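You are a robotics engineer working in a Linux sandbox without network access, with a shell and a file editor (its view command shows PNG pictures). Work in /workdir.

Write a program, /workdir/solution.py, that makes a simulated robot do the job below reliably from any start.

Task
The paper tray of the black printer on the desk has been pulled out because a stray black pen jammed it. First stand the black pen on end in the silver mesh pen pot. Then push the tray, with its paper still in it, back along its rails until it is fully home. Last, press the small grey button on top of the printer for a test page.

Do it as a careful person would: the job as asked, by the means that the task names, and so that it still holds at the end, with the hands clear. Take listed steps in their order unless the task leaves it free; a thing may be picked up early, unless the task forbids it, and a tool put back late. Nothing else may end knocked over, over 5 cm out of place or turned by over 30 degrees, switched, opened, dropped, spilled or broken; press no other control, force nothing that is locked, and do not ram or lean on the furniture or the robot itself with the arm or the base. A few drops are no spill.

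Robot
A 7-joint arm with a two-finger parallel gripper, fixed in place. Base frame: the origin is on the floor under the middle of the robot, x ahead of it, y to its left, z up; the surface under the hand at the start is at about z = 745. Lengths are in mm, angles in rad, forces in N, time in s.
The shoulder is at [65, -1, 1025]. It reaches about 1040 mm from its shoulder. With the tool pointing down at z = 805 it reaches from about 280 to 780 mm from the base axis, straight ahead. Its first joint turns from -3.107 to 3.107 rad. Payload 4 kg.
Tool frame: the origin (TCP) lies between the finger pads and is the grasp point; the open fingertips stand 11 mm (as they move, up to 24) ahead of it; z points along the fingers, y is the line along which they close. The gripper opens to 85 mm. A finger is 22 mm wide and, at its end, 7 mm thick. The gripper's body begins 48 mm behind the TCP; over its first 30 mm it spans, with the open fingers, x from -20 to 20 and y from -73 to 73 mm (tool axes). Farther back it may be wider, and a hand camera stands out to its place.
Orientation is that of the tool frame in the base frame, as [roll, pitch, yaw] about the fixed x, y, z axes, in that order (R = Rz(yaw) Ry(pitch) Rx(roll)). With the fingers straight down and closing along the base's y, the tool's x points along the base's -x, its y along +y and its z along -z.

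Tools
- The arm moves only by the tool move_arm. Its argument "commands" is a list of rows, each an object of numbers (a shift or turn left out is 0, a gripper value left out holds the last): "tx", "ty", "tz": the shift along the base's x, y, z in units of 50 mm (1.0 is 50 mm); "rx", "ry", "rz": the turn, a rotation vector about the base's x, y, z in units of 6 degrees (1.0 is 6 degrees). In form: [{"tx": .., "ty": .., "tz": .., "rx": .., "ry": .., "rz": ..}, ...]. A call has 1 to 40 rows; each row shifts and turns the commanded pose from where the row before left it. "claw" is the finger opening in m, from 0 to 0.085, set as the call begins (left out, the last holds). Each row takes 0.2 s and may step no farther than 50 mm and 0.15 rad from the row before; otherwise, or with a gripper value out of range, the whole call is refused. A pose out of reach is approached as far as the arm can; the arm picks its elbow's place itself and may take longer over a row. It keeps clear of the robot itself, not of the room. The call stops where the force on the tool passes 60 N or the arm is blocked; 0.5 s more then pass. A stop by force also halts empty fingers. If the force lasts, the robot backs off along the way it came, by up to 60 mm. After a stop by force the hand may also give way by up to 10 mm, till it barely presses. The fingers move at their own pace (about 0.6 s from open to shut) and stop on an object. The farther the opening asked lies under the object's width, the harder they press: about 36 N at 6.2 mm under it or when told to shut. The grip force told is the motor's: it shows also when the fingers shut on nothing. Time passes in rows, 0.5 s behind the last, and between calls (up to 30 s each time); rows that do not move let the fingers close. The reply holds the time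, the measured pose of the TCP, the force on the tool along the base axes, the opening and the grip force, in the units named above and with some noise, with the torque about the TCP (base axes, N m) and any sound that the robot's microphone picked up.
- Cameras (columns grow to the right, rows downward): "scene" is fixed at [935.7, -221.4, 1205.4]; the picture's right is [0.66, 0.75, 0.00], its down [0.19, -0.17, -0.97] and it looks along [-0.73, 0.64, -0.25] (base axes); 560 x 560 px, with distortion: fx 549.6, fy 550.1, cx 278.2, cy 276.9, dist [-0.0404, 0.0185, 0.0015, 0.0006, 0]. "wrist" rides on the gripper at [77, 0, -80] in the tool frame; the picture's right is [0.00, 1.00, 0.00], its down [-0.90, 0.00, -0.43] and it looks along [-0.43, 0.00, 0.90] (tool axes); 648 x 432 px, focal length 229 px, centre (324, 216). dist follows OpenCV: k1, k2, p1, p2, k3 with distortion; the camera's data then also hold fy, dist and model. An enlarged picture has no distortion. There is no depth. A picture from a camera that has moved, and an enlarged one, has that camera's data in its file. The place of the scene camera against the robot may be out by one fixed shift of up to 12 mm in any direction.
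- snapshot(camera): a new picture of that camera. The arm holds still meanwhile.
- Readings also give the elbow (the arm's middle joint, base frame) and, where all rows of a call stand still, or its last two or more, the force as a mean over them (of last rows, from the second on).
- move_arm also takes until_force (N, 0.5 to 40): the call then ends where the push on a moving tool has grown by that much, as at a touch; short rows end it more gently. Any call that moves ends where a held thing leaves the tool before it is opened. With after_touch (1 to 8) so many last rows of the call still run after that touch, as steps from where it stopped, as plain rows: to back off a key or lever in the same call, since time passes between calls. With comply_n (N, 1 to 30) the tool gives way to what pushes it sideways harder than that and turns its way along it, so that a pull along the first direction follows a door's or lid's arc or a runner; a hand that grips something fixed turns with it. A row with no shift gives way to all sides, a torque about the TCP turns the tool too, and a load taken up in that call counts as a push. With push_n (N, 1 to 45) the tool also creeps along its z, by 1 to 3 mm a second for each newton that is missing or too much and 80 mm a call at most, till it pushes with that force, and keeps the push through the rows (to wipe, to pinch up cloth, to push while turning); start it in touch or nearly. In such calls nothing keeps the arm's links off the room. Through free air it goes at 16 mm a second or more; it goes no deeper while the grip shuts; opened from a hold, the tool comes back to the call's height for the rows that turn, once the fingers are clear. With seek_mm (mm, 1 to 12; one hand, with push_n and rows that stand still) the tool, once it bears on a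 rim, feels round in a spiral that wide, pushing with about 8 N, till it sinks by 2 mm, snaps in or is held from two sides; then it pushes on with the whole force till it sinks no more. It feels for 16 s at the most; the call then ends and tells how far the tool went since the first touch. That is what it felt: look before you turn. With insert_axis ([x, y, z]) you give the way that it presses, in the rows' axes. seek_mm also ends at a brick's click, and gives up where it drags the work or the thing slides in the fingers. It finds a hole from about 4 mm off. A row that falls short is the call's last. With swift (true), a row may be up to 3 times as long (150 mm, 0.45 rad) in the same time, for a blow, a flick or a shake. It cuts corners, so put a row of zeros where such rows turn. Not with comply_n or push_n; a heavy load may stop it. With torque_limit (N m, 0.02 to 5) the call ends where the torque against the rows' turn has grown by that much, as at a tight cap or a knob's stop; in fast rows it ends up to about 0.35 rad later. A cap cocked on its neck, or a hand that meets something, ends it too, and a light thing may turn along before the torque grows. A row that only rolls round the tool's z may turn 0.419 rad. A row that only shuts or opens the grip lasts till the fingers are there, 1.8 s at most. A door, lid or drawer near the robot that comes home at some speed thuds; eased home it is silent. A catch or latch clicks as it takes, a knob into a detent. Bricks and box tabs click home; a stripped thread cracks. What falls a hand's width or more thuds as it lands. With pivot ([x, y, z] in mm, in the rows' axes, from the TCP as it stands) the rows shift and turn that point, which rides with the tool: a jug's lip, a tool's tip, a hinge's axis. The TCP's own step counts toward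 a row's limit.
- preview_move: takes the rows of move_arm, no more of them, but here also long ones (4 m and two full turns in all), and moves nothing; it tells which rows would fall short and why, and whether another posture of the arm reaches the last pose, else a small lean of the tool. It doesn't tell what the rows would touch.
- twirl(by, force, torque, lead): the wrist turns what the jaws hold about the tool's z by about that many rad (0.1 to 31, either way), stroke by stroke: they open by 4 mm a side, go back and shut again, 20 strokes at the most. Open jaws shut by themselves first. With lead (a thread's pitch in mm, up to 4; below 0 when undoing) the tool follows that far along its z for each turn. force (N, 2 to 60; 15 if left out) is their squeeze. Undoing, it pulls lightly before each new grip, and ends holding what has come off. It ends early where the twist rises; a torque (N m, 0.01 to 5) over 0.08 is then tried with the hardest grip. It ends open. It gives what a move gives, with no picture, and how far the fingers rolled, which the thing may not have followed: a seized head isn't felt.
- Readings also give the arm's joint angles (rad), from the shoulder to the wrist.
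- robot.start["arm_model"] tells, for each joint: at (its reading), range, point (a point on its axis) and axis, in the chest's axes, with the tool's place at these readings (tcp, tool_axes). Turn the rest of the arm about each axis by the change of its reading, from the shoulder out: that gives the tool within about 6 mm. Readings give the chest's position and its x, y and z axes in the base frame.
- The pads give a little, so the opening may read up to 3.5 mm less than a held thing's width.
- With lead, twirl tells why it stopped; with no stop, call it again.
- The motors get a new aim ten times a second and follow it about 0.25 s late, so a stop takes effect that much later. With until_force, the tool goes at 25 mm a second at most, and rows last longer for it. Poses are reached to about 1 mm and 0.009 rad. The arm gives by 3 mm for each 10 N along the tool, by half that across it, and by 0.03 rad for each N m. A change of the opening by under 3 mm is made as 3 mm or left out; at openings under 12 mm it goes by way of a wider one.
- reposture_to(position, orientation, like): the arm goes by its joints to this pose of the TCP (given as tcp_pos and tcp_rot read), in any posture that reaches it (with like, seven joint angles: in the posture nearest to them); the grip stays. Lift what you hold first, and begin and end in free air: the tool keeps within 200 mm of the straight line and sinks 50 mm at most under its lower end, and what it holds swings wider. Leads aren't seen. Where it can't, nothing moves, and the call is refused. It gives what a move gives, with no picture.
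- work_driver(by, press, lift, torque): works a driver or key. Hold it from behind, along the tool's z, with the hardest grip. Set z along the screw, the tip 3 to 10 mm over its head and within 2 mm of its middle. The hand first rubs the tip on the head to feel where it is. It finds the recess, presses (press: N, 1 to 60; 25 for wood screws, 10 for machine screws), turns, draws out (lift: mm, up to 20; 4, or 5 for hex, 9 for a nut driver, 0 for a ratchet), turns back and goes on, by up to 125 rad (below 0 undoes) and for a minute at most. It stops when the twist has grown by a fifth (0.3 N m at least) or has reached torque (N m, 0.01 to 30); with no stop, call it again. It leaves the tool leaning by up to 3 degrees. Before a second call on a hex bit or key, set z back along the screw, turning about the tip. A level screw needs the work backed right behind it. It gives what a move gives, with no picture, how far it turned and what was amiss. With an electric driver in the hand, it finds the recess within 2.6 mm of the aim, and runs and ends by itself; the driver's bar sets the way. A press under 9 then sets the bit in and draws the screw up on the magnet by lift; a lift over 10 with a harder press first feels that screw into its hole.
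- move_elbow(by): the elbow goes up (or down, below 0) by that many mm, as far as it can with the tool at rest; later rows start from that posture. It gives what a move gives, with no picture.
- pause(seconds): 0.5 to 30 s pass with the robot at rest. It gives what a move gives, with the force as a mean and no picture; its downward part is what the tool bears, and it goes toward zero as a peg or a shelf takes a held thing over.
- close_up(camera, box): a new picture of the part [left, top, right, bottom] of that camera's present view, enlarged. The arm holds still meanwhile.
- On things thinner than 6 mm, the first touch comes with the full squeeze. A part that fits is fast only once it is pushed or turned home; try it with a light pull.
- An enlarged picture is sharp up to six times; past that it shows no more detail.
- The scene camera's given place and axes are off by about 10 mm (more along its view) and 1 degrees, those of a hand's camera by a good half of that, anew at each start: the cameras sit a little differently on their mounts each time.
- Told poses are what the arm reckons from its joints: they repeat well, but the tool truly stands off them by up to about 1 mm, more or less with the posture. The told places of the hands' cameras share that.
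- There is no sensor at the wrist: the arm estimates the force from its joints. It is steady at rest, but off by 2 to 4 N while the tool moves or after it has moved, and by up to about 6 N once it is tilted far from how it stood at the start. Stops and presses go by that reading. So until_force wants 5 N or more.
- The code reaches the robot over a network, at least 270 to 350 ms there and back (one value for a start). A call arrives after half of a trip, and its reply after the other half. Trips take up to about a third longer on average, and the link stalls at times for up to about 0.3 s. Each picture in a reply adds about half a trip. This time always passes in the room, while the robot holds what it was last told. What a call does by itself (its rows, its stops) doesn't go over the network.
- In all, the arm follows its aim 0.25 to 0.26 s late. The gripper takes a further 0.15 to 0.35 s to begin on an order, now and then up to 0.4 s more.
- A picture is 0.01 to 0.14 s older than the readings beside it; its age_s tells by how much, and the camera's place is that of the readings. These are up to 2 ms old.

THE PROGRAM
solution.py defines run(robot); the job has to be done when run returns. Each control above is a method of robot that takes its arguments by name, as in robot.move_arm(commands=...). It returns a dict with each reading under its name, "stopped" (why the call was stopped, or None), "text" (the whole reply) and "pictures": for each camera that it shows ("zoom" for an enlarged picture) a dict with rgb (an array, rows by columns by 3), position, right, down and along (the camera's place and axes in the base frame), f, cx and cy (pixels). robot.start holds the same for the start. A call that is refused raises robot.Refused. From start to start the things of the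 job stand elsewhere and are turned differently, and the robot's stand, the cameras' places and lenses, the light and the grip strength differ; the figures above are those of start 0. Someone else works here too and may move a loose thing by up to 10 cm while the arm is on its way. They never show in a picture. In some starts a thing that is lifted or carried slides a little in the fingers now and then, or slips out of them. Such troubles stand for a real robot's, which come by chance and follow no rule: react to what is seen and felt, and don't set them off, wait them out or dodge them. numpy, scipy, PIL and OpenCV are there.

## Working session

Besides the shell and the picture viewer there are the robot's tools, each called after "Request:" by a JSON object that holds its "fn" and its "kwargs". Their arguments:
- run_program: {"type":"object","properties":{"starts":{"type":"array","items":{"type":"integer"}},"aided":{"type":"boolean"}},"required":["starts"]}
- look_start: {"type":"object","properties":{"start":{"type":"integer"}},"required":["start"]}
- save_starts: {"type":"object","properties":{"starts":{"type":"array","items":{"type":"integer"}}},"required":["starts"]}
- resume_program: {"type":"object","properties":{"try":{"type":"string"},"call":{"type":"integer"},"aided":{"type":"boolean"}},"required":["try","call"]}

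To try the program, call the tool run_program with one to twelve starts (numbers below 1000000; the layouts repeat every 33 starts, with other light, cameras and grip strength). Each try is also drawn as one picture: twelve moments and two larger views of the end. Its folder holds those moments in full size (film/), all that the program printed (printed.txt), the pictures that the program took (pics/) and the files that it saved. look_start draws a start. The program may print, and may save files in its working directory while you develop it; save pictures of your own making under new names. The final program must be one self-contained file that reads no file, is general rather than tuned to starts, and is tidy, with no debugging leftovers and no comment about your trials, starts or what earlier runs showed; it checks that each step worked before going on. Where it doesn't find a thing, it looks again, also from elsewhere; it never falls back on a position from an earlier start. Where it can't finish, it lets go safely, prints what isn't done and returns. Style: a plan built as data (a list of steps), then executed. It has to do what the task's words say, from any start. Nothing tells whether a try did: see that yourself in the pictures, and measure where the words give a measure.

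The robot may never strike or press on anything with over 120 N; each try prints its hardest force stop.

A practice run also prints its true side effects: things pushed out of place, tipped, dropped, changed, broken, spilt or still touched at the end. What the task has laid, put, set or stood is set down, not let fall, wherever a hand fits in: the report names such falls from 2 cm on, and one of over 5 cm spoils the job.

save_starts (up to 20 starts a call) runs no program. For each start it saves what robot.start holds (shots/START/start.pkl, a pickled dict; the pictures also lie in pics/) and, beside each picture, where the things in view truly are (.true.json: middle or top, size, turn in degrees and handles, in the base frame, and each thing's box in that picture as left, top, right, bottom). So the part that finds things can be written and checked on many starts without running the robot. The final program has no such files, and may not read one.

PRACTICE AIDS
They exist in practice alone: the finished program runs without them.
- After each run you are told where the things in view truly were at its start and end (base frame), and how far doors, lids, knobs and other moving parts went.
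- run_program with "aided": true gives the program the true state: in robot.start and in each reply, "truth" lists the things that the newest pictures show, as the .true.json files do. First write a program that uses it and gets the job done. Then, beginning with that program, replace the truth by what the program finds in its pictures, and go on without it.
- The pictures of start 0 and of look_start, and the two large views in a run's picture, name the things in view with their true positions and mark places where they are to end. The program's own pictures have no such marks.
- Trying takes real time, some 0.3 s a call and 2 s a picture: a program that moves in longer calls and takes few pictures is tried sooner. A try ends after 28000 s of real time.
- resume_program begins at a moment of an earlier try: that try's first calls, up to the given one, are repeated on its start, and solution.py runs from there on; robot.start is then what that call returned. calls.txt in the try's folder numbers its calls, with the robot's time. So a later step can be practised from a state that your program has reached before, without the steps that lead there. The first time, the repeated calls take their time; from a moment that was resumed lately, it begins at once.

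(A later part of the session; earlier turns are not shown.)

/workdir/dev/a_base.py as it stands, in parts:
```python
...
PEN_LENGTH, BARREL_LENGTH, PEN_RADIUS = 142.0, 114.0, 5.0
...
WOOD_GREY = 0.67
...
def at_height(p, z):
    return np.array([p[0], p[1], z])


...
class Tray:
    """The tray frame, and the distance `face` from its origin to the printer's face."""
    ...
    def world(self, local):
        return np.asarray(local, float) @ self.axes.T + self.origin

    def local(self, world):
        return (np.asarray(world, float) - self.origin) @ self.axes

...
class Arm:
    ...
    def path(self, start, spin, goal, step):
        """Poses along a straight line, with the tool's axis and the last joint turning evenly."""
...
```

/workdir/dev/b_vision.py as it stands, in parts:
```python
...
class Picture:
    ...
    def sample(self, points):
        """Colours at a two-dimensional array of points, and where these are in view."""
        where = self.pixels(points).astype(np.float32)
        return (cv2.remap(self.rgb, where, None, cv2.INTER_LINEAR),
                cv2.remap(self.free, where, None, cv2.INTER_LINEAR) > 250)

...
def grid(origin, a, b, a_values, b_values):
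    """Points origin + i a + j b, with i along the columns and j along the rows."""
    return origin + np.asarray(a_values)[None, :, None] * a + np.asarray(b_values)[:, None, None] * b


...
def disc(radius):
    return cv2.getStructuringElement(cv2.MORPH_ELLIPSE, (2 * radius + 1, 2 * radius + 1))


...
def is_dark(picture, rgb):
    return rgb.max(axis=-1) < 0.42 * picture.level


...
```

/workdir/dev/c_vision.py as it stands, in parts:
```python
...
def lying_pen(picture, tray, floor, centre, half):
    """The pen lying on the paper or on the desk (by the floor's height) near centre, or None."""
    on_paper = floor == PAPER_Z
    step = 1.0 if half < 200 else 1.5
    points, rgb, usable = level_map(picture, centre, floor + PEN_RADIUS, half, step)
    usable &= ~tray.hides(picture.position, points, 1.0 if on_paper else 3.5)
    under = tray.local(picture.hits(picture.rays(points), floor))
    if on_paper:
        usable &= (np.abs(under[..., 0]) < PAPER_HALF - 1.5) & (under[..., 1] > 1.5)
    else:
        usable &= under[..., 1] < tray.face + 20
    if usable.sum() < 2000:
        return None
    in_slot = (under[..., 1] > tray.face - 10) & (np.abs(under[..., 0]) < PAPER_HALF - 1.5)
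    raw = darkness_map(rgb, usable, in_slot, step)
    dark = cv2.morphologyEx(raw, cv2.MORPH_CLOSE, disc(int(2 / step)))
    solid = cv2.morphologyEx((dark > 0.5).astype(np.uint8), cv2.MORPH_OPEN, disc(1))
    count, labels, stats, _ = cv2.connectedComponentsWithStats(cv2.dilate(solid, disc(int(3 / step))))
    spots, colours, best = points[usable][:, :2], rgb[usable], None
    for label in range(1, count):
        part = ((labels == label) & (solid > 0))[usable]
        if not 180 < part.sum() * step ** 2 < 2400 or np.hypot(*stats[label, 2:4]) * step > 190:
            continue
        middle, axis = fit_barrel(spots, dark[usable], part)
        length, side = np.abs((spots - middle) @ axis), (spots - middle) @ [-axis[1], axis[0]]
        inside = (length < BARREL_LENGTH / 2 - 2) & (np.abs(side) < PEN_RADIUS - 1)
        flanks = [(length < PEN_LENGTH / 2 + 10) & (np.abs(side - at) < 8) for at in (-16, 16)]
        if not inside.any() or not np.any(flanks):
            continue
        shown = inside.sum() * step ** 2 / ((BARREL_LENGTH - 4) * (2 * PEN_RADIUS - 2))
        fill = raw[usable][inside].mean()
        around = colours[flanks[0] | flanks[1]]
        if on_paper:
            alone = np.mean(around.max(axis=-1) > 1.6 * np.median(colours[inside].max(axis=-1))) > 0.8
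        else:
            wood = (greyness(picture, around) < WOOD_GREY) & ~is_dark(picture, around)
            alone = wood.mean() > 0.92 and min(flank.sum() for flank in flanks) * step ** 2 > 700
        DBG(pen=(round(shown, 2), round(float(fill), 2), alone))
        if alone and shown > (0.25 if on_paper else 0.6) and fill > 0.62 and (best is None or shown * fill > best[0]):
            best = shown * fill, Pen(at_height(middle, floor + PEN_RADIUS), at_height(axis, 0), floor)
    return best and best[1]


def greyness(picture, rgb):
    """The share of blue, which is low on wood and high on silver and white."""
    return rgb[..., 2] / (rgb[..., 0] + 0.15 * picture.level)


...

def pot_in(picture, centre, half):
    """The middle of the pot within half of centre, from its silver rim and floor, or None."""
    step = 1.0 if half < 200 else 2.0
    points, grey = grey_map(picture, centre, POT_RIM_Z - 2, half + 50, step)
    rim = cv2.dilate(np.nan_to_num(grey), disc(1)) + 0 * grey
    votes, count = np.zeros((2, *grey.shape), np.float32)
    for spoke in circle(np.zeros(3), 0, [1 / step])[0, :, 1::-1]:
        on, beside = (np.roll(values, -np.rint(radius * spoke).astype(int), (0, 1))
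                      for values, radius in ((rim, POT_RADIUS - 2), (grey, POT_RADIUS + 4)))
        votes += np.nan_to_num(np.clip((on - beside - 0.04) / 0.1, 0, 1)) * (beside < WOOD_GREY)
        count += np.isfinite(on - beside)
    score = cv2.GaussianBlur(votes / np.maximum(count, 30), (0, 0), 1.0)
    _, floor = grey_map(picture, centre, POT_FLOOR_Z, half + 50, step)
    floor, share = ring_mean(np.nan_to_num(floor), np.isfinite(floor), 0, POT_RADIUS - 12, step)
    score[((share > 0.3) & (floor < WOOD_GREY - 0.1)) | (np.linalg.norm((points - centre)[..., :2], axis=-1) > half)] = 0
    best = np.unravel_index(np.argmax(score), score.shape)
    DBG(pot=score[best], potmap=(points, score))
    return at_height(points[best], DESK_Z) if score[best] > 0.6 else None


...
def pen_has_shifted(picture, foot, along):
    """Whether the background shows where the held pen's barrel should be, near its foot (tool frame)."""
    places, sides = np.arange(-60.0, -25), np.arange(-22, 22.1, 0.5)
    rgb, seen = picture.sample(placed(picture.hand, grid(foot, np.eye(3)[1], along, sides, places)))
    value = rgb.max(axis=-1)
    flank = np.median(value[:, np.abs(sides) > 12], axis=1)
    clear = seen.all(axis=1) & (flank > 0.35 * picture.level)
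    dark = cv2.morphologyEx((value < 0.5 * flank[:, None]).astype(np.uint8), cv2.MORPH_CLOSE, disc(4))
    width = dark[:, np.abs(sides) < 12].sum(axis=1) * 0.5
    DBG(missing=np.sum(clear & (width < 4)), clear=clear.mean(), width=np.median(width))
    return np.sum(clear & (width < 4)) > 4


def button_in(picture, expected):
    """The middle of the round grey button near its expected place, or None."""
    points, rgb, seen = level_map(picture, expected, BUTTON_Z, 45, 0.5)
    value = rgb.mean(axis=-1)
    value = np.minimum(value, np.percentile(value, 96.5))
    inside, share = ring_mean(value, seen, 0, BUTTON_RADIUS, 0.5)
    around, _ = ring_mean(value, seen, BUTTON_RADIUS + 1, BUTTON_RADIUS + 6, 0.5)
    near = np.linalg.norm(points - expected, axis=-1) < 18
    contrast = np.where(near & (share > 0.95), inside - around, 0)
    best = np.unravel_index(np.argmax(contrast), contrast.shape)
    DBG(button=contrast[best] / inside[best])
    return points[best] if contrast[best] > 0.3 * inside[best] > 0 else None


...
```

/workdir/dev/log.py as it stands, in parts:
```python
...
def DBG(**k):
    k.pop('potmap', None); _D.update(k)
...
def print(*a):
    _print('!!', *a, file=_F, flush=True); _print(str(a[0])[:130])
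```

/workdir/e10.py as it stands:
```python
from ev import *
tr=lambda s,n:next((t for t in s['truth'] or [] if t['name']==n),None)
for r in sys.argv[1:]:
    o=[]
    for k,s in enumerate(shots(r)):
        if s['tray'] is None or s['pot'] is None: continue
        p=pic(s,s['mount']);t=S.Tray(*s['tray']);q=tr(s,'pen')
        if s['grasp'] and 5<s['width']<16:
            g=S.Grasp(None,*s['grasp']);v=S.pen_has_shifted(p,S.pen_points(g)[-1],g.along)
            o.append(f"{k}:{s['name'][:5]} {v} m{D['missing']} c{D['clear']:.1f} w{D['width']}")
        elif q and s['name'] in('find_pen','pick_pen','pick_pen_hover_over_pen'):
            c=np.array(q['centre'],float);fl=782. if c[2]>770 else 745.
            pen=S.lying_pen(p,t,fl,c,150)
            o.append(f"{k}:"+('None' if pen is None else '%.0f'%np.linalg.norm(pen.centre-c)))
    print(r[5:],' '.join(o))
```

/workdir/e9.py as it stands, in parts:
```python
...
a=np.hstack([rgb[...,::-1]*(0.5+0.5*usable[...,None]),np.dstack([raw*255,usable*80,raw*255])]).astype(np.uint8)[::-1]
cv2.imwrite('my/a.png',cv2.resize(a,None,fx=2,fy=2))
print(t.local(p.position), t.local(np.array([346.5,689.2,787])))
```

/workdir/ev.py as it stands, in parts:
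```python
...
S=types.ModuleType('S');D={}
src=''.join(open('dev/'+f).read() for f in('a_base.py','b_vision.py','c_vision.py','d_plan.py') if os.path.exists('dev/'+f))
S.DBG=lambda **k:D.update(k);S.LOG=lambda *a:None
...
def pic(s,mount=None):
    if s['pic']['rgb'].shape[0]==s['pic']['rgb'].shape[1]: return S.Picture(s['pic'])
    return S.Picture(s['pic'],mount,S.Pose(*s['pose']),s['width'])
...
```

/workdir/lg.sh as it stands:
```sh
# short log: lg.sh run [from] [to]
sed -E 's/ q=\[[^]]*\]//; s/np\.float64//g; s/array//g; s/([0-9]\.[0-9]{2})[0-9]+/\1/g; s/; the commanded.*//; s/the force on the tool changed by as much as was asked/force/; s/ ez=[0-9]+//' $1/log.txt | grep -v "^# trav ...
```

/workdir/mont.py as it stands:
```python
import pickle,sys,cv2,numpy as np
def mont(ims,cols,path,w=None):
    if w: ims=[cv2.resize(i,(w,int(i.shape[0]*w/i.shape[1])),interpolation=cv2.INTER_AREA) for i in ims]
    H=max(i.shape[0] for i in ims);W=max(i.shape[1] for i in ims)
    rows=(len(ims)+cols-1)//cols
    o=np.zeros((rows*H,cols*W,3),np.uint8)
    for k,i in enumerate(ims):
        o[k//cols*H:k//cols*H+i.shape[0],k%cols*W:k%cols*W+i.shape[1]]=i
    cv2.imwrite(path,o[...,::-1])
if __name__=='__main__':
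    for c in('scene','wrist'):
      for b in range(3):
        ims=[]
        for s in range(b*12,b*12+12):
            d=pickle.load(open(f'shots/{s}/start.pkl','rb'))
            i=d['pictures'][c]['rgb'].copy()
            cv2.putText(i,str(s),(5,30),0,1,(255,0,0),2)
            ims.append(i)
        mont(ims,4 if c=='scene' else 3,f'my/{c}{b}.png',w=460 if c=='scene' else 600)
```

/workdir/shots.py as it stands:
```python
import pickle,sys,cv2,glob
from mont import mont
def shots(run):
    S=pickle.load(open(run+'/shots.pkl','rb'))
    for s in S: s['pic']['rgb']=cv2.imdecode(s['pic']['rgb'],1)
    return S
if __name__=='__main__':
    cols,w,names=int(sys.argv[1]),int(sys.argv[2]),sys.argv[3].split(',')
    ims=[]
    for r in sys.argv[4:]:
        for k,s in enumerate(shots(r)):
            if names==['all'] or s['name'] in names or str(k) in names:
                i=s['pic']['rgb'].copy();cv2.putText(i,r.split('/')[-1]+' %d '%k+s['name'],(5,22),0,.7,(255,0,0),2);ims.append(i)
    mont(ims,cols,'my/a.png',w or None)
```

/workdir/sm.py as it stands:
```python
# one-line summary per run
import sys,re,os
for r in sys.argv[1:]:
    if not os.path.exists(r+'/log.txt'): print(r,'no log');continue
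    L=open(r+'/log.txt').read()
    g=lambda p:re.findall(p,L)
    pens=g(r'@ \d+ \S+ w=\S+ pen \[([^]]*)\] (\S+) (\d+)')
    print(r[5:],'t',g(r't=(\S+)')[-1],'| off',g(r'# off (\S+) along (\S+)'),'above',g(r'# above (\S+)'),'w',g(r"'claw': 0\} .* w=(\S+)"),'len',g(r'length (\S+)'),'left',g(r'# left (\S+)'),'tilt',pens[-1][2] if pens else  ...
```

```bash
cd /workdir && python sm.py runs/012_*; grep -h "^@" runs/012_start9/log.txt | cut -c1-150 | sed -n 7,40p; grep -h "shifted" runs/012_start9/log.txt; grep -h "missing" runs/012_*/log.txt | cut -c1-110
```

```text
012_start16 t 164.3 | off [('0.5', '0.2')] above ['-1.2'] w ['11.5'] len ['116.0'] left ['3.7'] tilt 77 stands ['1.0'] reach ['-0.1'] rake 0 settle 1 pots 0.7300000190734863 !! []
012_start17 t 147.6 | off [('-1.3', '1.2'), ('-0.7', '0.8')] above ['-0.5', '-0.8'] w ['9.3', '9.3'] len ['116.0', '116.0'] left [] tilt 94 stands ['1.0'] reach ['0.2'] rake 0 settle 1 pots 0.6499999761581421 !! ['carry the pen to the pot: the arm stopped early (stopped in ', "stand the pen on the pot's floor: the arm stopped early (sto", 'carry the pen to the pot: the pen has slipped out.']
012_start2 t 158.3 | off [('-0.1', '-0.5')] above ['-0.3'] w ['9.2'] len ['116.0'] left ['-2.7'] tilt 78 stands ['1.0'] reach ['0.1'] rake 0 settle 0 pots 0.5899999737739563 !! ["stand the pen on the pot's floor: the pen did not reach the "]
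012_start20 t 173.4 | off [('-0.4', '1.3'), ('1.0', '0.6')] above ['-1.8', '-1.6'] w ['0.0', '9.2'] len ['116.0', '116.0'] left ['-3.9'] tilt 103 stands ['1.0'] reach ['0.4'] rake 0 settle 1 pots 0.6399999856948853 !! ['pick up the pen: the fingers missed the pen.']
012_start24 t 157.3 | off [('-0.9', '0.3'), ('-2.2', '-0.4')] above ['-1.0', '-0.6'] w ['11.5', '0.0'] len ['116.0', '116.0'] left [] tilt 54 stands [] reach [] rake 1 settle 1 pots 0.699999988079071 !! ['pick up the pen: the pen had to be pulled free first.', 'pick up the pen: the arm stopped early (stopped in row 7: th', 'pick up the pen: the fingers missed the pen.', 'pick up the pen: the pen is out of reach.', 'pick up the pen: the pen is out of reach.', 'pick up the pen: the pen is out of reach.', 'pick up the pen: the pen is out of reach.', 'pick up the pen: the pen is out of reach.', 'pick up the pen: the pen is out of reach.', 'pick up the pen: the pen is out of reach.', 'pick up the pen: the pen is out of reach.', 'pick up the pen: the pen is out of reach.', 'pick up the pen: the pen is out of reach.', 'pick up the pen: the pen is out of reach.', 'pick up the pen: the pen is out of reach.', 'pick up the pen: the pen is out of reach.']
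012_start26 t 165.9 | off [('0.5', '-0.9')] above ['0.1'] w ['12.5'] len ['116.0'] left ['5.5'] tilt 81 stands ['1.0'] reach ['0.9'] rake 1 settle 0 pots 0.6800000071525574 !! ['pick up the pen: the pen had to be pulled free first.']
012_start27 t 144.1 | off [('0.5', '-0.5')] above ['-0.9'] w ['9.1'] len ['116.0'] left ['-3.8'] tilt 77 stands ['1.0'] reach ['0.4'] rake 0 settle 0 pots 0.6700000166893005 !! []
012_start29 t 186.2 | off [('-0.9', '-0.9'), ('-2.5', '-0.0')] above ['-1.0', '-0.6'] w ['12.3', '9.3'] len ['109.0', '116.0'] left ['-3.1'] tilt 103 stands ['0.0', '1.0'] reach ['0.7'] rake 0 settle 1 pots 0.6700000166893005 !! ['carry the pen to the pot: the arm stopped early (stopped in ']
012_start30 t 219.2 | off [('1.0', '1.0')] above ['-0.9'] w ['12.0'] len ['116.0'] left [] tilt 179 stands ['0.1', '0.05', '0.05', '0.05', '0.05', '0.1', '0.1', '0.05', '0.05', '0.05', '0.1', '0.05'] reach [] rake 0 settle 1 pots 0.699999988079071 !! ["stand the pen on the pot's floor: the arm stopped early (sto", 'carry the pen to the pot: the pen has slipped out.', 'find the pen: the pen is not in sight.', 'find the pen: the pen is not in sight.', 'find the pen: the pen is not in sight.', 'find the pen: the pen is not in sight.']
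012_start9 t 298.0 | off [('-0.7', '-0.2'), ('-0.4', '-4.9'), ('0.1', '-2.8'), ('-0.2', '-1.7'), ('0.1', '-2.0')] above ['0.0', '-0.2', '0.3', '0.6', '-0.2'] w ['0.0', '9.2', '9.6', '9.2', '9.2'] len ['116.0', '116.0', '116.0', '116.0', '116.0'] left ['-2.8'] tilt 86 stands ['1.0'] reach ['1.6'] rake 0 settle 0 pots 0.6100000143051147 !! ['pick up the pen: the fingers missed the pen.', 'carry the pen to the pot: the pen has shifted in the fingers', 'carry the pen to the pot: the pen has shifted in the fingers', 'carry the pen to the pot: the pen has shifted in the fingers']
@ 6 find_pen w=85.2 pen [428.0, 494.0, 787.0] -164.0 0 pot [350.0, 200.0, 794.0]
@ 7 pick_pen_hover_over_pen w=27.6 pen [428.0, 494.0, 787.0] -164.0 0 pot [350.0, 200.0, 794.0]
@ 8 find_pen w=28.1 pen [418.0, 558.0, 788.0] -163.0 72 pot [350.0, 200.0, 794.0]
@ 9 pick_pen_hover_over_pen w=28.1 pen [418.0, 558.0, 788.0] -163.0 72 pot [350.0, 200.0, 794.0]
@ 10 look_into_pot w=9.2 pen [326.0, 211.0, 947.0] 132.0 80 inhand along -6.6 side 1.1 out 0.2 tilt exp 34 pot [350.0, 200.0, 794.0]
@ 11 find_pen w=30.4 pen [386.0, 544.0, 788.0] -150.0 72 pot [350.0, 200.0, 794.0]
@ 12 pick_pen_hover_over_pen w=27.1 pen [386.0, 544.0, 788.0] -150.0 72 pot [350.0, 200.0, 794.0]
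@ 13 look_into_pot w=9.6 pen [320.0, 196.0, 958.0] 179.0 76 inhand along -4.0 side 0.2 out -0.2 tilt exp 11 pot [350.0, 200.0, 794.0]
@ 14 find_pen w=30.4 pen [387.0, 547.0, 788.0] -150.0 72 pot [350.0, 200.0, 794.0]
@ 15 pick_pen_hover_over_pen w=27.1 pen [387.0, 547.0, 788.0] -150.0 72 pot [350.0, 200.0, 794.0]
@ 16 look_into_pot w=9.2 pen [318.0, 201.0, 952.0] 165.0 79 inhand along -4.5 side -0.2 out -0.1 tilt exp 21 pot [350.0, 200.0, 794.0]
@ 17 find_pen w=30.0 pen [387.0, 548.0, 788.0] -150.0 72 pot [350.0, 200.0, 794.0]
@ 18 pick_pen_hover_over_pen w=27.1 pen [387.0, 548.0, 788.0] -150.0 72 pot [350.0, 200.0, 794.0]
@ 19 look_into_pot w=9.2 pen [320.0, 199.0, 952.0] 164.0 78 inhand along -4.0 side 0.4 out -0.3 tilt exp 21 pot [350.0, 200.0, 794.0]
@ 20 lower_pen w=9.2 pen [336.0, 213.0, 948.0] 139.0 87 inhand along -3.5 side -1.2 out -1.8 tilt exp 81 pot [350.0, 200.0, 794.0]
@ 21 lower_pen w=9.2 pen [336.0, 213.0, 903.0] 139.0 87 inhand along -3.6 side -1.2 out -1.8 tilt exp 81 pot [350.0, 200.0, 794.0]
@ 22 <module>_lower_pen w=9.2 pen [336.0, 213.0, 819.0] 139.0 87 inhand along -2.8 side -1.3 out -2.3 tilt exp 81 pot [350.0, 200.0, 794.0]
@ 23 look_into_pot w=30.0 pen [332.0, 216.0, 819.0] 140.0 86 pot [350.0, 200.0, 794.0]
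@ 24 find_button w=0.0 pen [332.0, 216.0, 819.0] 140.0 86 pot [350.0, 200.0, 794.0]
!! Could not carry the pen to the pot: the pen has shifted in the fingers.
!! Could not carry the pen to the pot: the pen has shifted in the fingers.
!! Could not carry the pen to the pot: the pen has shifted in the fingers.
# hold is good {'missing': 0, 'clear': 1.0, 'width': 9.0}
# hold is good {'missing': 0, 'clear': 1.0, 'width': 9.0}
# hold is good {'missing': 0, 'clear': 1.0, 'width': 9.0}
# hold is good {'missing': 0, 'clear': 1.0, 'width': 11.5}
# hold is good {'missing': 0, 'clear': 1.0, 'width': 11.0}
# hold is good {'missing': 0, 'clear': 1.0, 'width': 9.5}
# hold is good {'missing': 0, 'clear': 1.0, 'width': 10.5}
# hold is good {'missing': 0, 'clear': 1.0, 'width': 11.0}
# hold is good {'missing': 0, 'clear': 0.63, 'width': 10.5}
# hold is good {'missing': 0, 'clear': 1.0, 'width': 8.5}
# hold is good {'missing': 0, 'clear': 1.0, 'width': 8.5}
# hold is good {'missing': 0, 'clear': 1.0, 'width': 11.0}
# hold is good {'missing': 0, 'clear': 0.94, 'width': 10.5}
# hold is good {'missing': 0, 'clear': 1.0, 'width': 11.0}
# hold is good {'missing': 0, 'clear': 1.0, 'width': 11.5}
# hold is good {'missing': 0, 'clear': 1.0, 'width': 8.5}
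# == find the pen {'missing': 12, 'clear': 1.0, 'width': 4.0}
# == find the pen {'missing': 14, 'clear': 1.0, 'width': 4.0}
# == find the pen {'missing': 28, 'clear': 1.0, 'width': 3.5}
# hold is good {'missing': 4, 'clear': 1.0, 'width': 4.0}
# hold is good {'missing': 0, 'clear': 1.0, 'width': 9.0}
```

```bash
cd /workdir && bash lg.sh runs/012_start24 "== pick" "@ 14" | grep -v "^  t=.*{} p.*g=0.[0-9] $" | cut -c1-150; grep "^@" runs/012_start30/log.txt | sed -n 8,16p | cut -c1-130; python - <<'E'
from ev import *
ims=[]
for r,ks in(('012_start30',(11,12)),('012_start24',(10,12)),('012_start9',(16,20))):
    sh=shots('runs/'+r)
    for k in ks:
        i=sh[k]['pic']['rgb'][...,::-1].copy() if 0 else sh[k]['pic']['rgb'].copy();cv2.putText(i,r+' %d '%k+sh[k]['name'],(5,22),0,.7,(255,0,0),2);ims.append(i)
mont(ims,2,'my/a.png',None)
E
```

```text
# == pick up the pen {'pen': [1.0, 0.89, 1.0]}
# pen Pen(centre=([377.93, 687.92, 787.        ]), axis=([0.97, 0.23, 0.        ]), floor=782.0) local [-12. 162. 787.] 
# rake [-12. 167. 808.] z [-0.14  0.77 -0.62] spin 1.7 pull [ 12. -49.   0.] 
  t=43.8 n=19 {'claw': 0.0} p=[391.5, 644.3, 853.2] F=[1.2, 1.7, -2.6] w=0.0 g=34.0 
  t=44.9 n=1 {} p=[388.8, 644.3, 853.3] F=[3.1, 1.6, -2.7] w=0.0 g=33.6 
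  t=47.5 n=9 {} p=[379.1, 693.9, 823.0] F=[3.0, -0.5, -1.5] w=0.0 g=33.6 
  t=52.1 n=19 {'until_force': 5} p=[378.5, 693.8, 806.1] F=[2.4, 1.0, 1.8] w=0.0 g=33.5 
  t=53.1 n=1 {} p=[378.5, 693.8, 806.1] F=[2.5, 0.9, 1.8] w=0.0 g=33.9 
  t=57.9 n=20 {'until_force': 15} p=[390.6, 646.5, 806.1] F=[2.2, 1.6, 0.4] w=0.0 g=33.5 
  t=60.1 n=7 {} p=[390.9, 644.9, 863.8] F=[3.7, 1.5, -3.9] w=0.0 g=33.5 
  t=61.1 n=1 {} p=[390.4, 647.1, 865.9] F=[3.8, 0.6, -4.1] w=0.0 g=33.3 
!! Could not pick up the pen: the pen had to be pulled free first.
# == find the pen 
  t=65.2 n=16 {} p=[399.8, 552.7, 993.2] F=[0.0, 1.4, -0.2] w=0.0 g=33.7 
  t=66.2 n=1 {} p=[400.9, 554.2, 991.3] F=[0.5, 0.8, 0.4] w=0.0 g=33.1 
@ 7 find_pen w=0.0 pen [393.0, 641.0, 787.0] 15.0 0 pot [350.0, 250.0, 794.0]
# == pick up the pen {'pen': [1.0, 0.85, 1.0]}
# pen Pen(centre=([388.91, 641.75, 787.        ]), axis=([0.97, 0.24, 0.        ]), floor=782.0) local [ -1. 116. 787.] 
# grasp open 28 along [ 0.82 -0.    0.57] length 116.0 z [ 0.56  0.14 -0.82] 
  t=76.0 n=39 {'claw': 0.02} p=[341.3, 627.7, 869.8] F=[0.8, 0.3, -0.2] w=28.0 g=0.0 
@ 8 pick_pen_hover_over_pen w=28.0 pen [393.0, 641.0, 787.0] 15.0 0 pot [350.0, 250.0, 794.0]
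# seen Pen(centre=([388.90, 642.94, 787.        ]), axis=([0.96, 0.24, 0.        ]), floor=782.0) {'pen': [1.0, 0.9, 1.0]}
# off -0.9 along 0.3 turn -0.00 
  t=84.0 n=20 {'until_force': 5} p=[340.5, 631.2, 807.7] F=[-1.0, 0.7, -0.5] w=28.0 g=0.0 {'stopped': 'stopped in row 20: force
# above -1.0 
  t=87.2 n=0 {'claw': 0} p=[340.2, 631.4, 808.9] F=[1.1, 2.4, -1.2] w=11.5 g=41.7 
  t=89.5 n=7 {} p=[341.0, 631.2, 868.7] F=[-0.4, 0.0, -2.3] w=0.0 g=33.3 {'stopped': 'stopped in row 7: the held thing left the tool
!! Could not pick up the pen: the arm stopped early (stopped in row 7: the held thing left the tool
# == find the pen 
  t=91.8 n=0 {'claw': 28} p=[341.0, 631.1, 868.6] F=[-0.4, 0.2, -2.2] w=28.0 g=0.0 
@ 9 find_pen w=28.0 pen [388.0, 642.0, 788.0] 13.0 36 pot [350.0, 250.0, 794.0]
# == pick up the pen {'pen': [1.0, 0.78, 1.0]}
# pen Pen(centre=([384.32, 642.10, 787.        ]), axis=([0.97, 0.20, 0.        ]), floor=782.0) local [ -5. 116. 787.] 
# grasp open 28 along [ 0.82 -0.    0.57] length 116.0 z [ 0.56  0.12 -0.82] 
  t=98.9 n=12 {'claw': 0.02} p=[336.1, 632.0, 868.0] F=[0.4, -0.4, -1.0] w=28.0 g=0.0 
@ 10 pick_pen_hover_over_pen w=28.0 pen [388.0, 642.0, 788.0] 13.0 36 pot [350.0, 250.0, 794.0]
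# seen Pen(centre=([383.61, 643.63, 787.        ]), axis=([0.98, 0.19, 0.        ]), floor=782.0) {'pen': [0.99, 0.87, 1.0]}
# off -2.2 along -0.4 turn 0.01 
  t=106.1 n=20 {'until_force': 5} p=[336.0, 633.8, 807.7] F=[0.0, 1.4, 0.2] w=28.0 g=0.1 {'stopped': 'stopped in row 20: force
# above -0.6 
  t=109.3 n=0 {'claw': 0} p=[335.9, 634.0, 809.1] F=[0.0, 1.8, -0.2] w=0.0 g=33.8 
  t=111.5 n=7 {} p=[335.1, 633.8, 868.5] F=[-1.1, 0.9, -1.1] w=0.0 g=33.8 
!! Could not pick up the pen: the fingers missed the pen.
# == find the pen 
  t=113.5 n=0 {'claw': 28} p=[335.1, 633.8, 868.6] F=[-0.9, 0.9, -0.8] w=28.0 g=0.1 
@ 11 find_pen w=28.0 pen [364.0, 729.0, 786.0] 12.0 54 pot [350.0, 250.0, 794.0]
# == pick up the pen {'pen': [0.93, 0.66, 1.0]}
# pen Pen(centre=([361.39, 730.15, 787.        ]), axis=([0.97, 0.21, 0.        ]), floor=782.0) local [-30. 204. 787.] 
!! Could not pick up the pen: the pen is out of reach.
# == find the pen 
@ 12 find_pen w=28.0 pen [364.0, 729.0, 786.0] 12.0 54 pot [350.0, 250.0, 794.0]
# == pick up the pen {'pen': [0.94, 0.64, 1.0]}
# pen Pen(centre=([360.97, 730.07, 787.       ]), axis=([0.97, 0.21, 0.        ]), floor=782.0) local [-30. 204. 787.] 
!! Could not pick up the pen: the pen is out of reach.
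# == find the pen 
@ 13 find_pen w=28.0 pen [364.0, 729.0, 786.0] 12.0 54 pot [350.0, 250.0, 794.0]
# == pick up the pen {'pen': [0.94, 0.65, 1.0]}
# pen Pen(centre=([361.54, 730.16 , 787.        ]), axis=([0.97, 0.21, 0.        ]), floor=782.0) local [-29. 204. 787.] 
!! Could not pick up the pen: the pen is out of reach.
# == find the pen 
# == pick up the pen {'pen': [0.93, 0.65, 1.0]}
# pen Pen(centre=([361.33, 730.09, 787.        ]), axis=([0.97, 0.21, 0.        ]), floor=782.0) local [-30. 204. 787.] 
!! Could not pick up the pen: the pen is out of reach.
# == find the pen 
@ 15 find_pen w=28.0 pen [364.0, 729.0, 786.0] 12.0 54 pot [350.0, 250.0, 794.0]
# == pick up the pen {'pen': [0.93, 0.65, 1.0]}
# pen Pen(centre=([361.28 , 730.06, 787.        ]), axis=([0.97, 0.21, 0.        ]), floor=782.0) local [-30. 204. 787.] 
!! Could not pick up the pen: the pen is out of reach.
# == find the pen 
@ 16 find_pen w=28.0 pen [364.0, 729.0, 786.0] 12.0 54 pot [350.0, 250.0, 794.0]
# == pick up the pen {'pen': [0.94, 0.64, 1.0]}
# pen Pen(centre=([361.01, 729.91, 787.        ]), axis=([0.97, 0.21, 0.        ]), floor=782.0) local [-30. 203. 787.] 
!! Could not pick up the pen: the pen is out of reach.
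# == find the pen 
@ 17 find_pen w=28.0 pen [364.0, 729.0, 786.0] 12.0 54 pot [350.0, 250.0, 794.0]
# == pick up the pen {'pen': [0.94, 0.65, 1.0]}
# pen Pen(centre=([361.28, 730.06, 787.        ]), axis=([0.97, 0.21, 0.        ]), floor=782.0) local [-30. 204. 787.] 
!! Could not pick up the pen: the pen is out of reach.
# == find the pen 
@ 18 find_pen w=28.0 pen [364.0, 729.0, 786.0] 12.0 54 pot [350.0, 250.0, 794.0]
# == pick up the pen {'pen': [0.93, 0.66, 1.0]}
# pen Pen(centre=([361.35, 730.34, 787.        ]), axis=([0.97, 0.21, 0.        ]), floor=782.0) local [-30. 204. 787.] 
!! Could not pick up the pen: the pen is out of reach.
# == find the pen 
@ 19 find_pen w=28.0 pen [364.0, 729.0, 786.0] 12.0 54 pot [350.0, 250.0, 794.0]
# == pick up the pen {'pen': [0.93, 0.66, 1.0]}
# pen Pen(centre=([361.32, 730.00, 787.        ]), axis=([0.97, 0.21, 0.        ]), floor=782.0) local [-30. 204. 787.] 
!! Could not pick up the pen: the pen is out of reach.
# == find the pen 
@ 20 find_pen w=28.0 pen [364.0, 729.0, 786.0] 12.0 54 pot [350.0, 250.0, 794.0]
# == pick up the pen {'pen': [0.94, 0.63, 1.0]}
# pen Pen(centre=([360.97, 730.18, 787.        ]), axis=([0.97, 0.21, 0.        ]), floor=782.0) local [-30. 204. 787.] 
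!! Could not pick up the pen: the pen is out of reach.
# == find the pen 
@ 21 find_pen w=28.0 pen [364.0, 729.0, 786.0] 12.0 54 pot [350.0, 250.0, 794.0]
# == pick up the pen {'pen': [0.93, 0.65, 1.0]}
# pen Pen(centre=([361.29, 730.05, 787.        ]), axis=([0.97, 0.21, 0.        ]), floor=782.0) local [-30. 204. 787.] 
!! Could not pick up the pen: the pen is out of reach.
# == find the pen 
@ 22 find_pen w=28.0 pen [364.0, 729.0, 786.0] 12.0 54 pot [350.0, 250.0, 794.0]
# == pick up the pen {'pen': [0.93, 0.65, 1.0]}
# pen Pen(centre=([361.32, 730.01, 787.        ]), axis=([0.97, 0.21, 0.        ]), floor=782.0) local [-30. 204. 787.] 
!! Could not pick up the pen: the pen is out of reach.
# == find the pen 
@ 23 find_pen w=28.0 pen [364.0, 729.0, 786.0] 12.0 54 pot [350.0, 250.0, 794.0]
# == pick up the pen {'pen': [0.95, 0.64, 1.0]}
# pen Pen(centre=([361.52, 729.99, 787.        ]), axis=([0.97, 0.21, 0.       ]), floor=782.0) local [-29. 203. 787.] 
!! Could not pick up the pen: the pen is out of reach.
!! Not done: pick up the pen, carry the pen to the pot, stand the pen on the pot's floor, let go of the pen, push the tray home, find the button, pres
@ 7 pick_pen_hover_over_pen w=27.6 pen [502.0, 552.0, 787.0] 85.0 0 pot [400.0, 200.0, 794.0]
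@ 8 look_into_pot w=12.0 pen [389.0, 178.0, 949.0] 81.0 24 inhand along 3.2 side 0.2 out -0.4 tilt exp 22 pot [400.0, 200.0, 794.0
@ 9 find_pen w=28.1 pen [292.0, 113.0, 750.0] -180.0 179 pot [400.0, 200.0, 794.0]
@ 10 look_into_pot w=28.1 pen [292.0, 113.0, 750.0] -180.0 179 pot [400.0, 200.0, 794.0]
@ 11 find_pen w=28.1 pen [292.0, 113.0, 750.0] -180.0 179 pot [400.0, 200.0, 794.0]
@ 12 find_pen w=28.1 pen [292.0, 113.0, 750.0] -180.0 179 pot [400.0, 200.0, 794.0]
@ 13 find_pen w=28.1 pen [292.0, 113.0, 750.0] -180.0 179 pot [400.0, 200.0, 794.0]
@ 14 look_into_pot w=28.1 pen [292.0, 113.0, 750.0] -180.0 179 pot [400.0, 200.0, 794.0]
@ 15 find_pen w=28.1 pen [292.0, 113.0, 750.0] -180.0 179 pot [400.0, 200.0, 794.0]
```

View /workdir/my/a.png

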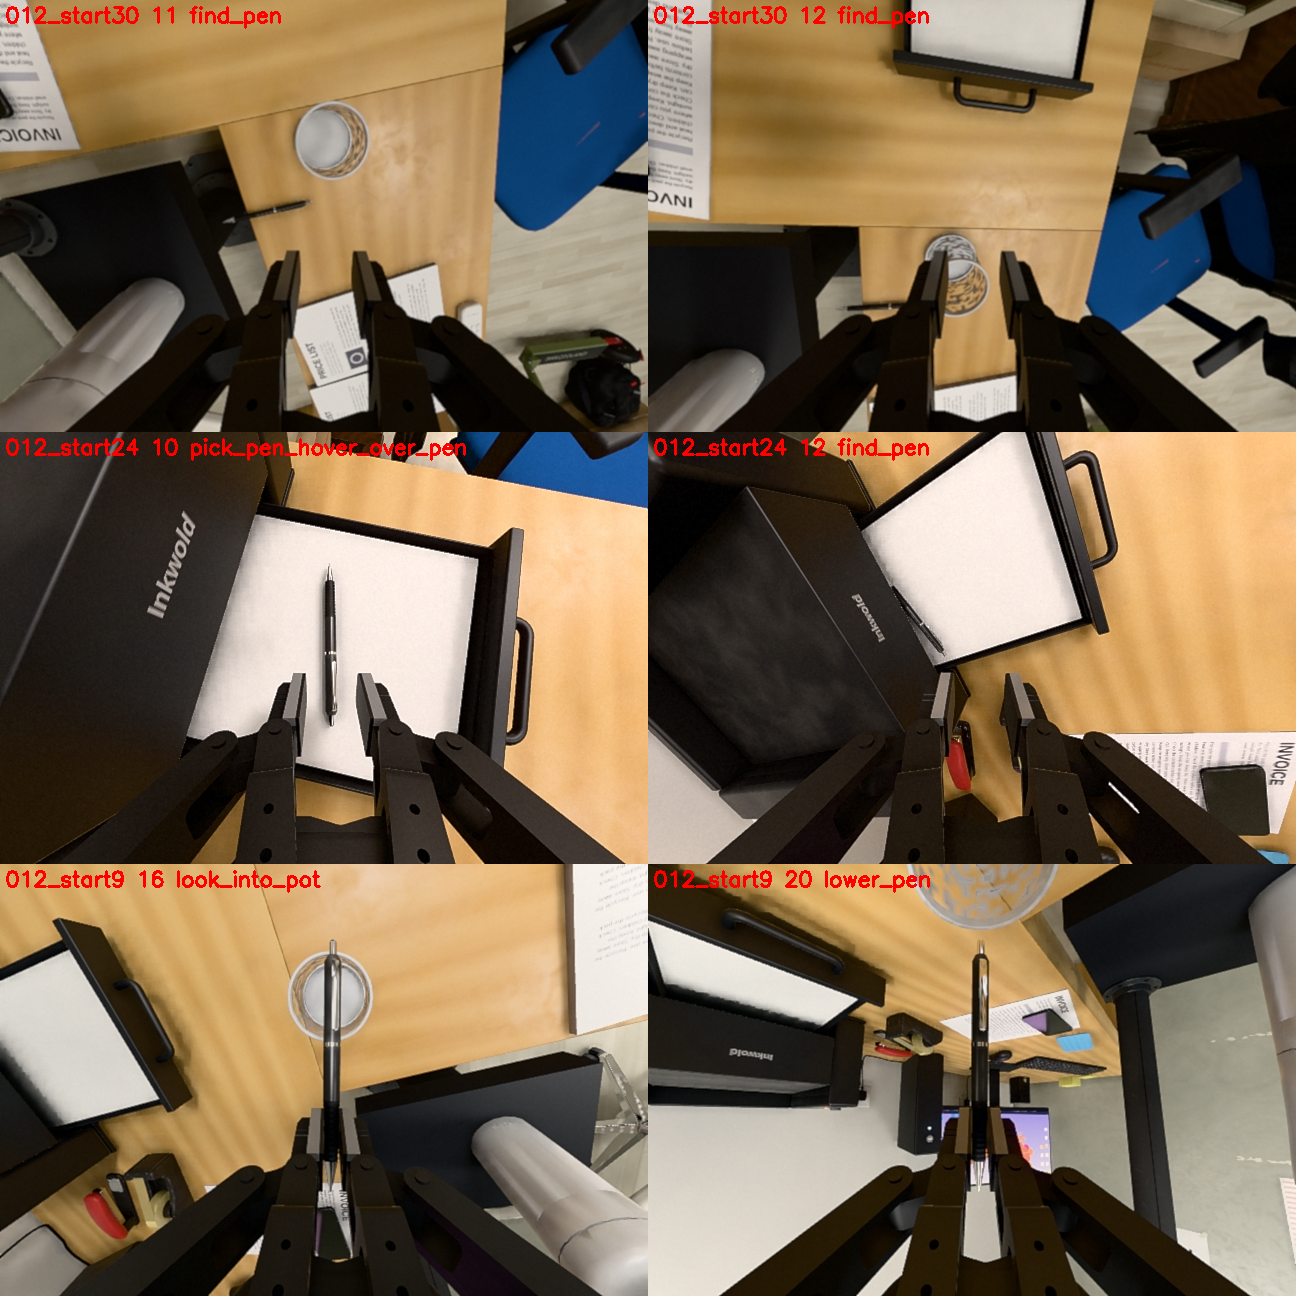

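```bash
cd /workdir && python - <<'E'
def sub(f,a,b,n=1):
    s=open(f).read(); assert s.count(a)>=1,(f,a); assert n==0 or s.count(a)==n,(f,a,s.count(a)); open(f,'w').write(s.replace(a,b))
def between(f,a,b,new):
    s=open(f).read(); i=s.index(a); j=s.index(b,i); open(f,'w').write(s[:i]+new+s[j:])
A,B,C,D=['dev/'+x for x in('a_base.py','b_vision.py','c_vision.py','d_plan.py')]
# seat check
between(C,'    dark = cv2.morphologyEx((value < 0.5 * flank','def button_in','''    width = (value < 0.6 * flank[:, None])[:, np.abs(sides) < 12].sum(axis=1) * 0.5
    DBG(missing=np.sum(clear & (width < 1.5)), clear=clear.mean(), width=np.percentile(width, 12))
    return np.sum(clear & (width < 1.5)) > 4


''')
# pen on the desk
sub(C,'''        usable &= under[..., 1] < tray.face + 20
''','''        broad_dark = cv2.morphologyEx(is_dark(picture, rgb).astype(np.uint8), cv2.MORPH_OPEN, disc(int(13 / step)))
        usable &= (under[..., 1] < tray.face + 20) & (cv2.dilate(broad_dark, disc(int(6 / step))) == 0)
''')
between(C,'        flanks = [(length','        shown = inside','''        flanks = (length < PEN_LENGTH / 2) & (np.abs(np.abs(side) - 16) < 8)
        if not inside.any() or not flanks.any():
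            continue
''')
between(C,'        around = colours[flanks','        DBG(pen=','''        around = colours[flanks]
        if on_paper:
            alone = np.mean(around.max(axis=-1) > 1.6 * np.median(colours[inside].max(axis=-1))) > 0.8
        else:
            wood = (greyness(picture, around) < WOOD_GREY) & ~is_dark(picture, around)
            alone = wood.sum() * step ** 2 > 0.55 * 32 * PEN_LENGTH
            DBG(wood=wood.sum() * step ** 2 / 32 / PEN_LENGTH)
''')
sub(C,'(0.25 if on_paper else 0.6)','(0.25 if on_paper else 0.45)')
sub(C,'def pot_in(picture, centre, half):','def pot_in(picture, centre, half, least=0.6):')
sub(C,'if score[best] > 0.6 else','if score[best] > least else')
E
cat > e11.py <<'E'
# desk pen detector on every saved picture: hits and false alarms
from ev import *
from multiprocessing import Pool
tr=lambda s,n:next((t for t in s['truth'] or [] if t['name']==n),None)
def one(r):
    o=[];n=0
    if not os.path.exists(r+'/shots.pkl'): return ''
    for k,s in enumerate(shots(r)):
        if s.get('tray') is None or s.get('pot') is None or 5<s['width']<16: continue
        p=pic(s,s['mount']);t=S.Tray(*s['tray']);q=tr(s,'pen')
        if p.axes[2,2]>-0.6: continue
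        c=q and np.array(q['centre'],float);desk=q and c[2]<765
        for place in(s['pot'],S.at_height((t.world([0,95,0])+s['pot'])/2,745)):
            D.clear();pen=S.lying_pen(p,t,745.,place,330);n+=1
            if pen is not None: o.append(f"{k}:"+('%.0f'%np.linalg.norm(pen.centre-c) if desk else f"FP{t.local(pen.centre)[:2].round()}"+('inpot' if q and c[2]>800 else '')))
            elif desk: o.append(f'{k}:miss')
    return f"{r[5:]} n={n} "+' '.join(o)
if __name__=='__main__':
    for l in Pool(os.cpu_count()).map(one,sys.argv[1:]): 
        if l: print(l)
E
nproc; time python e11.py runs/00[789]_* runs/012_*; python e10.py runs/012_start9 runs/012_start16
```

```text
2
007_start3 n=14 
008_start11 n=32 11:12 11:13 12:3 12:3 13:3 13:3 14:6 14:6 15:12 15:12 16:2 16:2 17:3 17:3 18:4 18:4
008_start18 n=14 
008_start5 n=10 
009_start11 n=26 
009_start2 n=24 
009_start24 n=26 6:FP[-313.  121.] 11:FP[-315.  171.]
012_start16 n=8 
012_start17 n=14 
012_start2 n=8 
012_start20 n=12 
012_start24 n=36 6:FP[-314.  121.]
012_start26 n=10 6:FP[-313.  122.] 7:FP[-307.  163.]
012_start27 n=8 6:FP[-306.  163.]
012_start29 n=16 8:4 8:4 9:6 9:6 10:6 10:6 11:5 11:5
012_start30 n=100 9:miss 9:miss 10:5 10:5 11:5 11:4 12:miss 12:miss 13:miss 13:564 14:4 14:4 15:4 15:4 16:miss 16:miss 17:miss 17:510 18:4 18:5 19:4 19:4 20:miss 20:miss 21:miss 21:555 22:5 22:4 23:4 23:4 24:miss 24:miss 25:miss 25:563 26:4 26:4 27:4 27:4 28:miss 28:miss 29:miss 29:510 30:4 30:5 31:3 31:4 32:miss 32:miss 33:miss 33:555 34:4 34:4 35:4 35:5 36:miss 36:miss 37:miss 37:563 38:4 38:4 39:5 39:4 40:miss 40:miss 41:miss 41:509 42:4 42:4 43:5 43:5 44:miss 44:miss 45:miss 45:555 46:4 46:4 47:5 47:4 48:miss 48:miss 49:miss 49:564 50:5 50:5 51:4 51:5 52:miss 52:miss 53:miss 53:509 54:4 54:5 55:5 55:4 56:miss 56:miss
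012_start9 n=24 
012_start9 6:5 7:5 8:6 9:2 10:look_ False m0 c1.0 w4.0 11:5 12:3 13:look_ False m0 c1.0 w4.0 14:4 15:3 16:look_ False m0 c1.0 w4.0 17:5 18:3 19:look_ False m0 c1.0 w4.5 20:lower False m0 c1.0 w5.0 21:lower False m0 c1.0 w4.5 22:<modu True m22 c1.0 w0.0
012_start16 6:4 7:4 8:look_ False m0 c1.0 w8.5 9:lower False m0 c1.0 w9.0 10:lower False m0 c1.0 w9.0 11:<modu True m14 c1.0 w0.0
real	0m47.139s
user	1m13.189s
sys	0m3.226s
```

```bash
cd /workdir && cat > e12.py <<'E'
from ev import *
ims=[]
for a in sys.argv[1:]:
    r,k=a.split(':');s=shots('runs/'+r)[int(k)];p=pic(s,s['mount']);t=S.Tray(*s['tray'])
    for place in(S.at_height((t.world([0,95,0])+s['pot'])/2,745),s['pot']):
        pen=S.lying_pen(p,t,745.,place,330)
        if pen: break
    print(a,D.get('pen'),D.get('wood'))
    if not pen: continue
    v=np.arange(-100,100,.5);rgb,seen=p.sample(S.grid(pen.centre,pen.axis,np.cross(pen.axis,S.UP),v,v[100:300]))
    i=rgb.astype(np.uint8).copy();cv2.rectangle(i,(200-114,90),(200+114,110),(0,255,0),1);ims.append(i[...,::-1].copy())
mont(ims,3,'my/a.png',None)
E
python e12.py 009_start24:6 009_start24:11 012_start26:7 012_start27:6 012_start30:13 012_start30:17 012_start30:11 008_start11:11 012_start29:9; cat mont.py
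```

```text
009_start24:6 (np.float64(0.61), 1.0, np.False_) 0.4441571302816901
009_start24:11 (np.float64(0.71), 1.0, np.True_) 0.5719080105633803
012_start26:7 (np.float64(0.75), 1.0, np.False_) 0.5392275528169014
012_start27:6 (np.float64(0.79), 1.0, np.True_) 0.6035981514084507
012_start30:13 (np.float64(0.82), 0.97, np.True_) 0.6773767605633803
012_start30:17 (np.float64(0.65), 1.0, np.True_) 0.5565580985915493
012_start30:11 (np.float64(0.25), 0.98, np.False_) 0.10596390845070422
008_start11:11 (np.float64(0.67), 0.96, np.True_) 0.6645026408450704
012_start29:9 (np.float64(1.0), 0.91, np.True_) 0.999724911971831
import pickle,sys,cv2,numpy as np
def mont(ims,cols,path,w=None):
    if w: ims=[cv2.resize(i,(w,int(i.shape[0]*w/i.shape[1])),interpolation=cv2.INTER_AREA) for i in ims]
    H=max(i.shape[0] for i in ims);W=max(i.shape[1] for i in ims)
    rows=(len(ims)+cols-1)//cols
    o=np.zeros((rows*H,cols*W,3),np.uint8)
    for k,i in enumerate(ims):
        o[k//cols*H:k//cols*H+i.shape[0],k%cols*W:k%cols*W+i.shape[1]]=i
    cv2.imwrite(path,o[...,::-1])
if __name__=='__main__':
    for c in('scene','wrist'):
      for b in range(3):
        ims=[]
        for s in range(b*12,b*12+12):
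            d=pickle.load(open(f'shots/{s}/start.pkl','rb'))
            i=d['pictures'][c]['rgb'].copy()
            cv2.putText(i,str(s),(5,30),0,1,(255,0,0),2)
            ims.append(i)
        mont(ims,4 if c=='scene' else 3,f'my/{c}{b}.png',w=460 if c=='scene' else 600)
```

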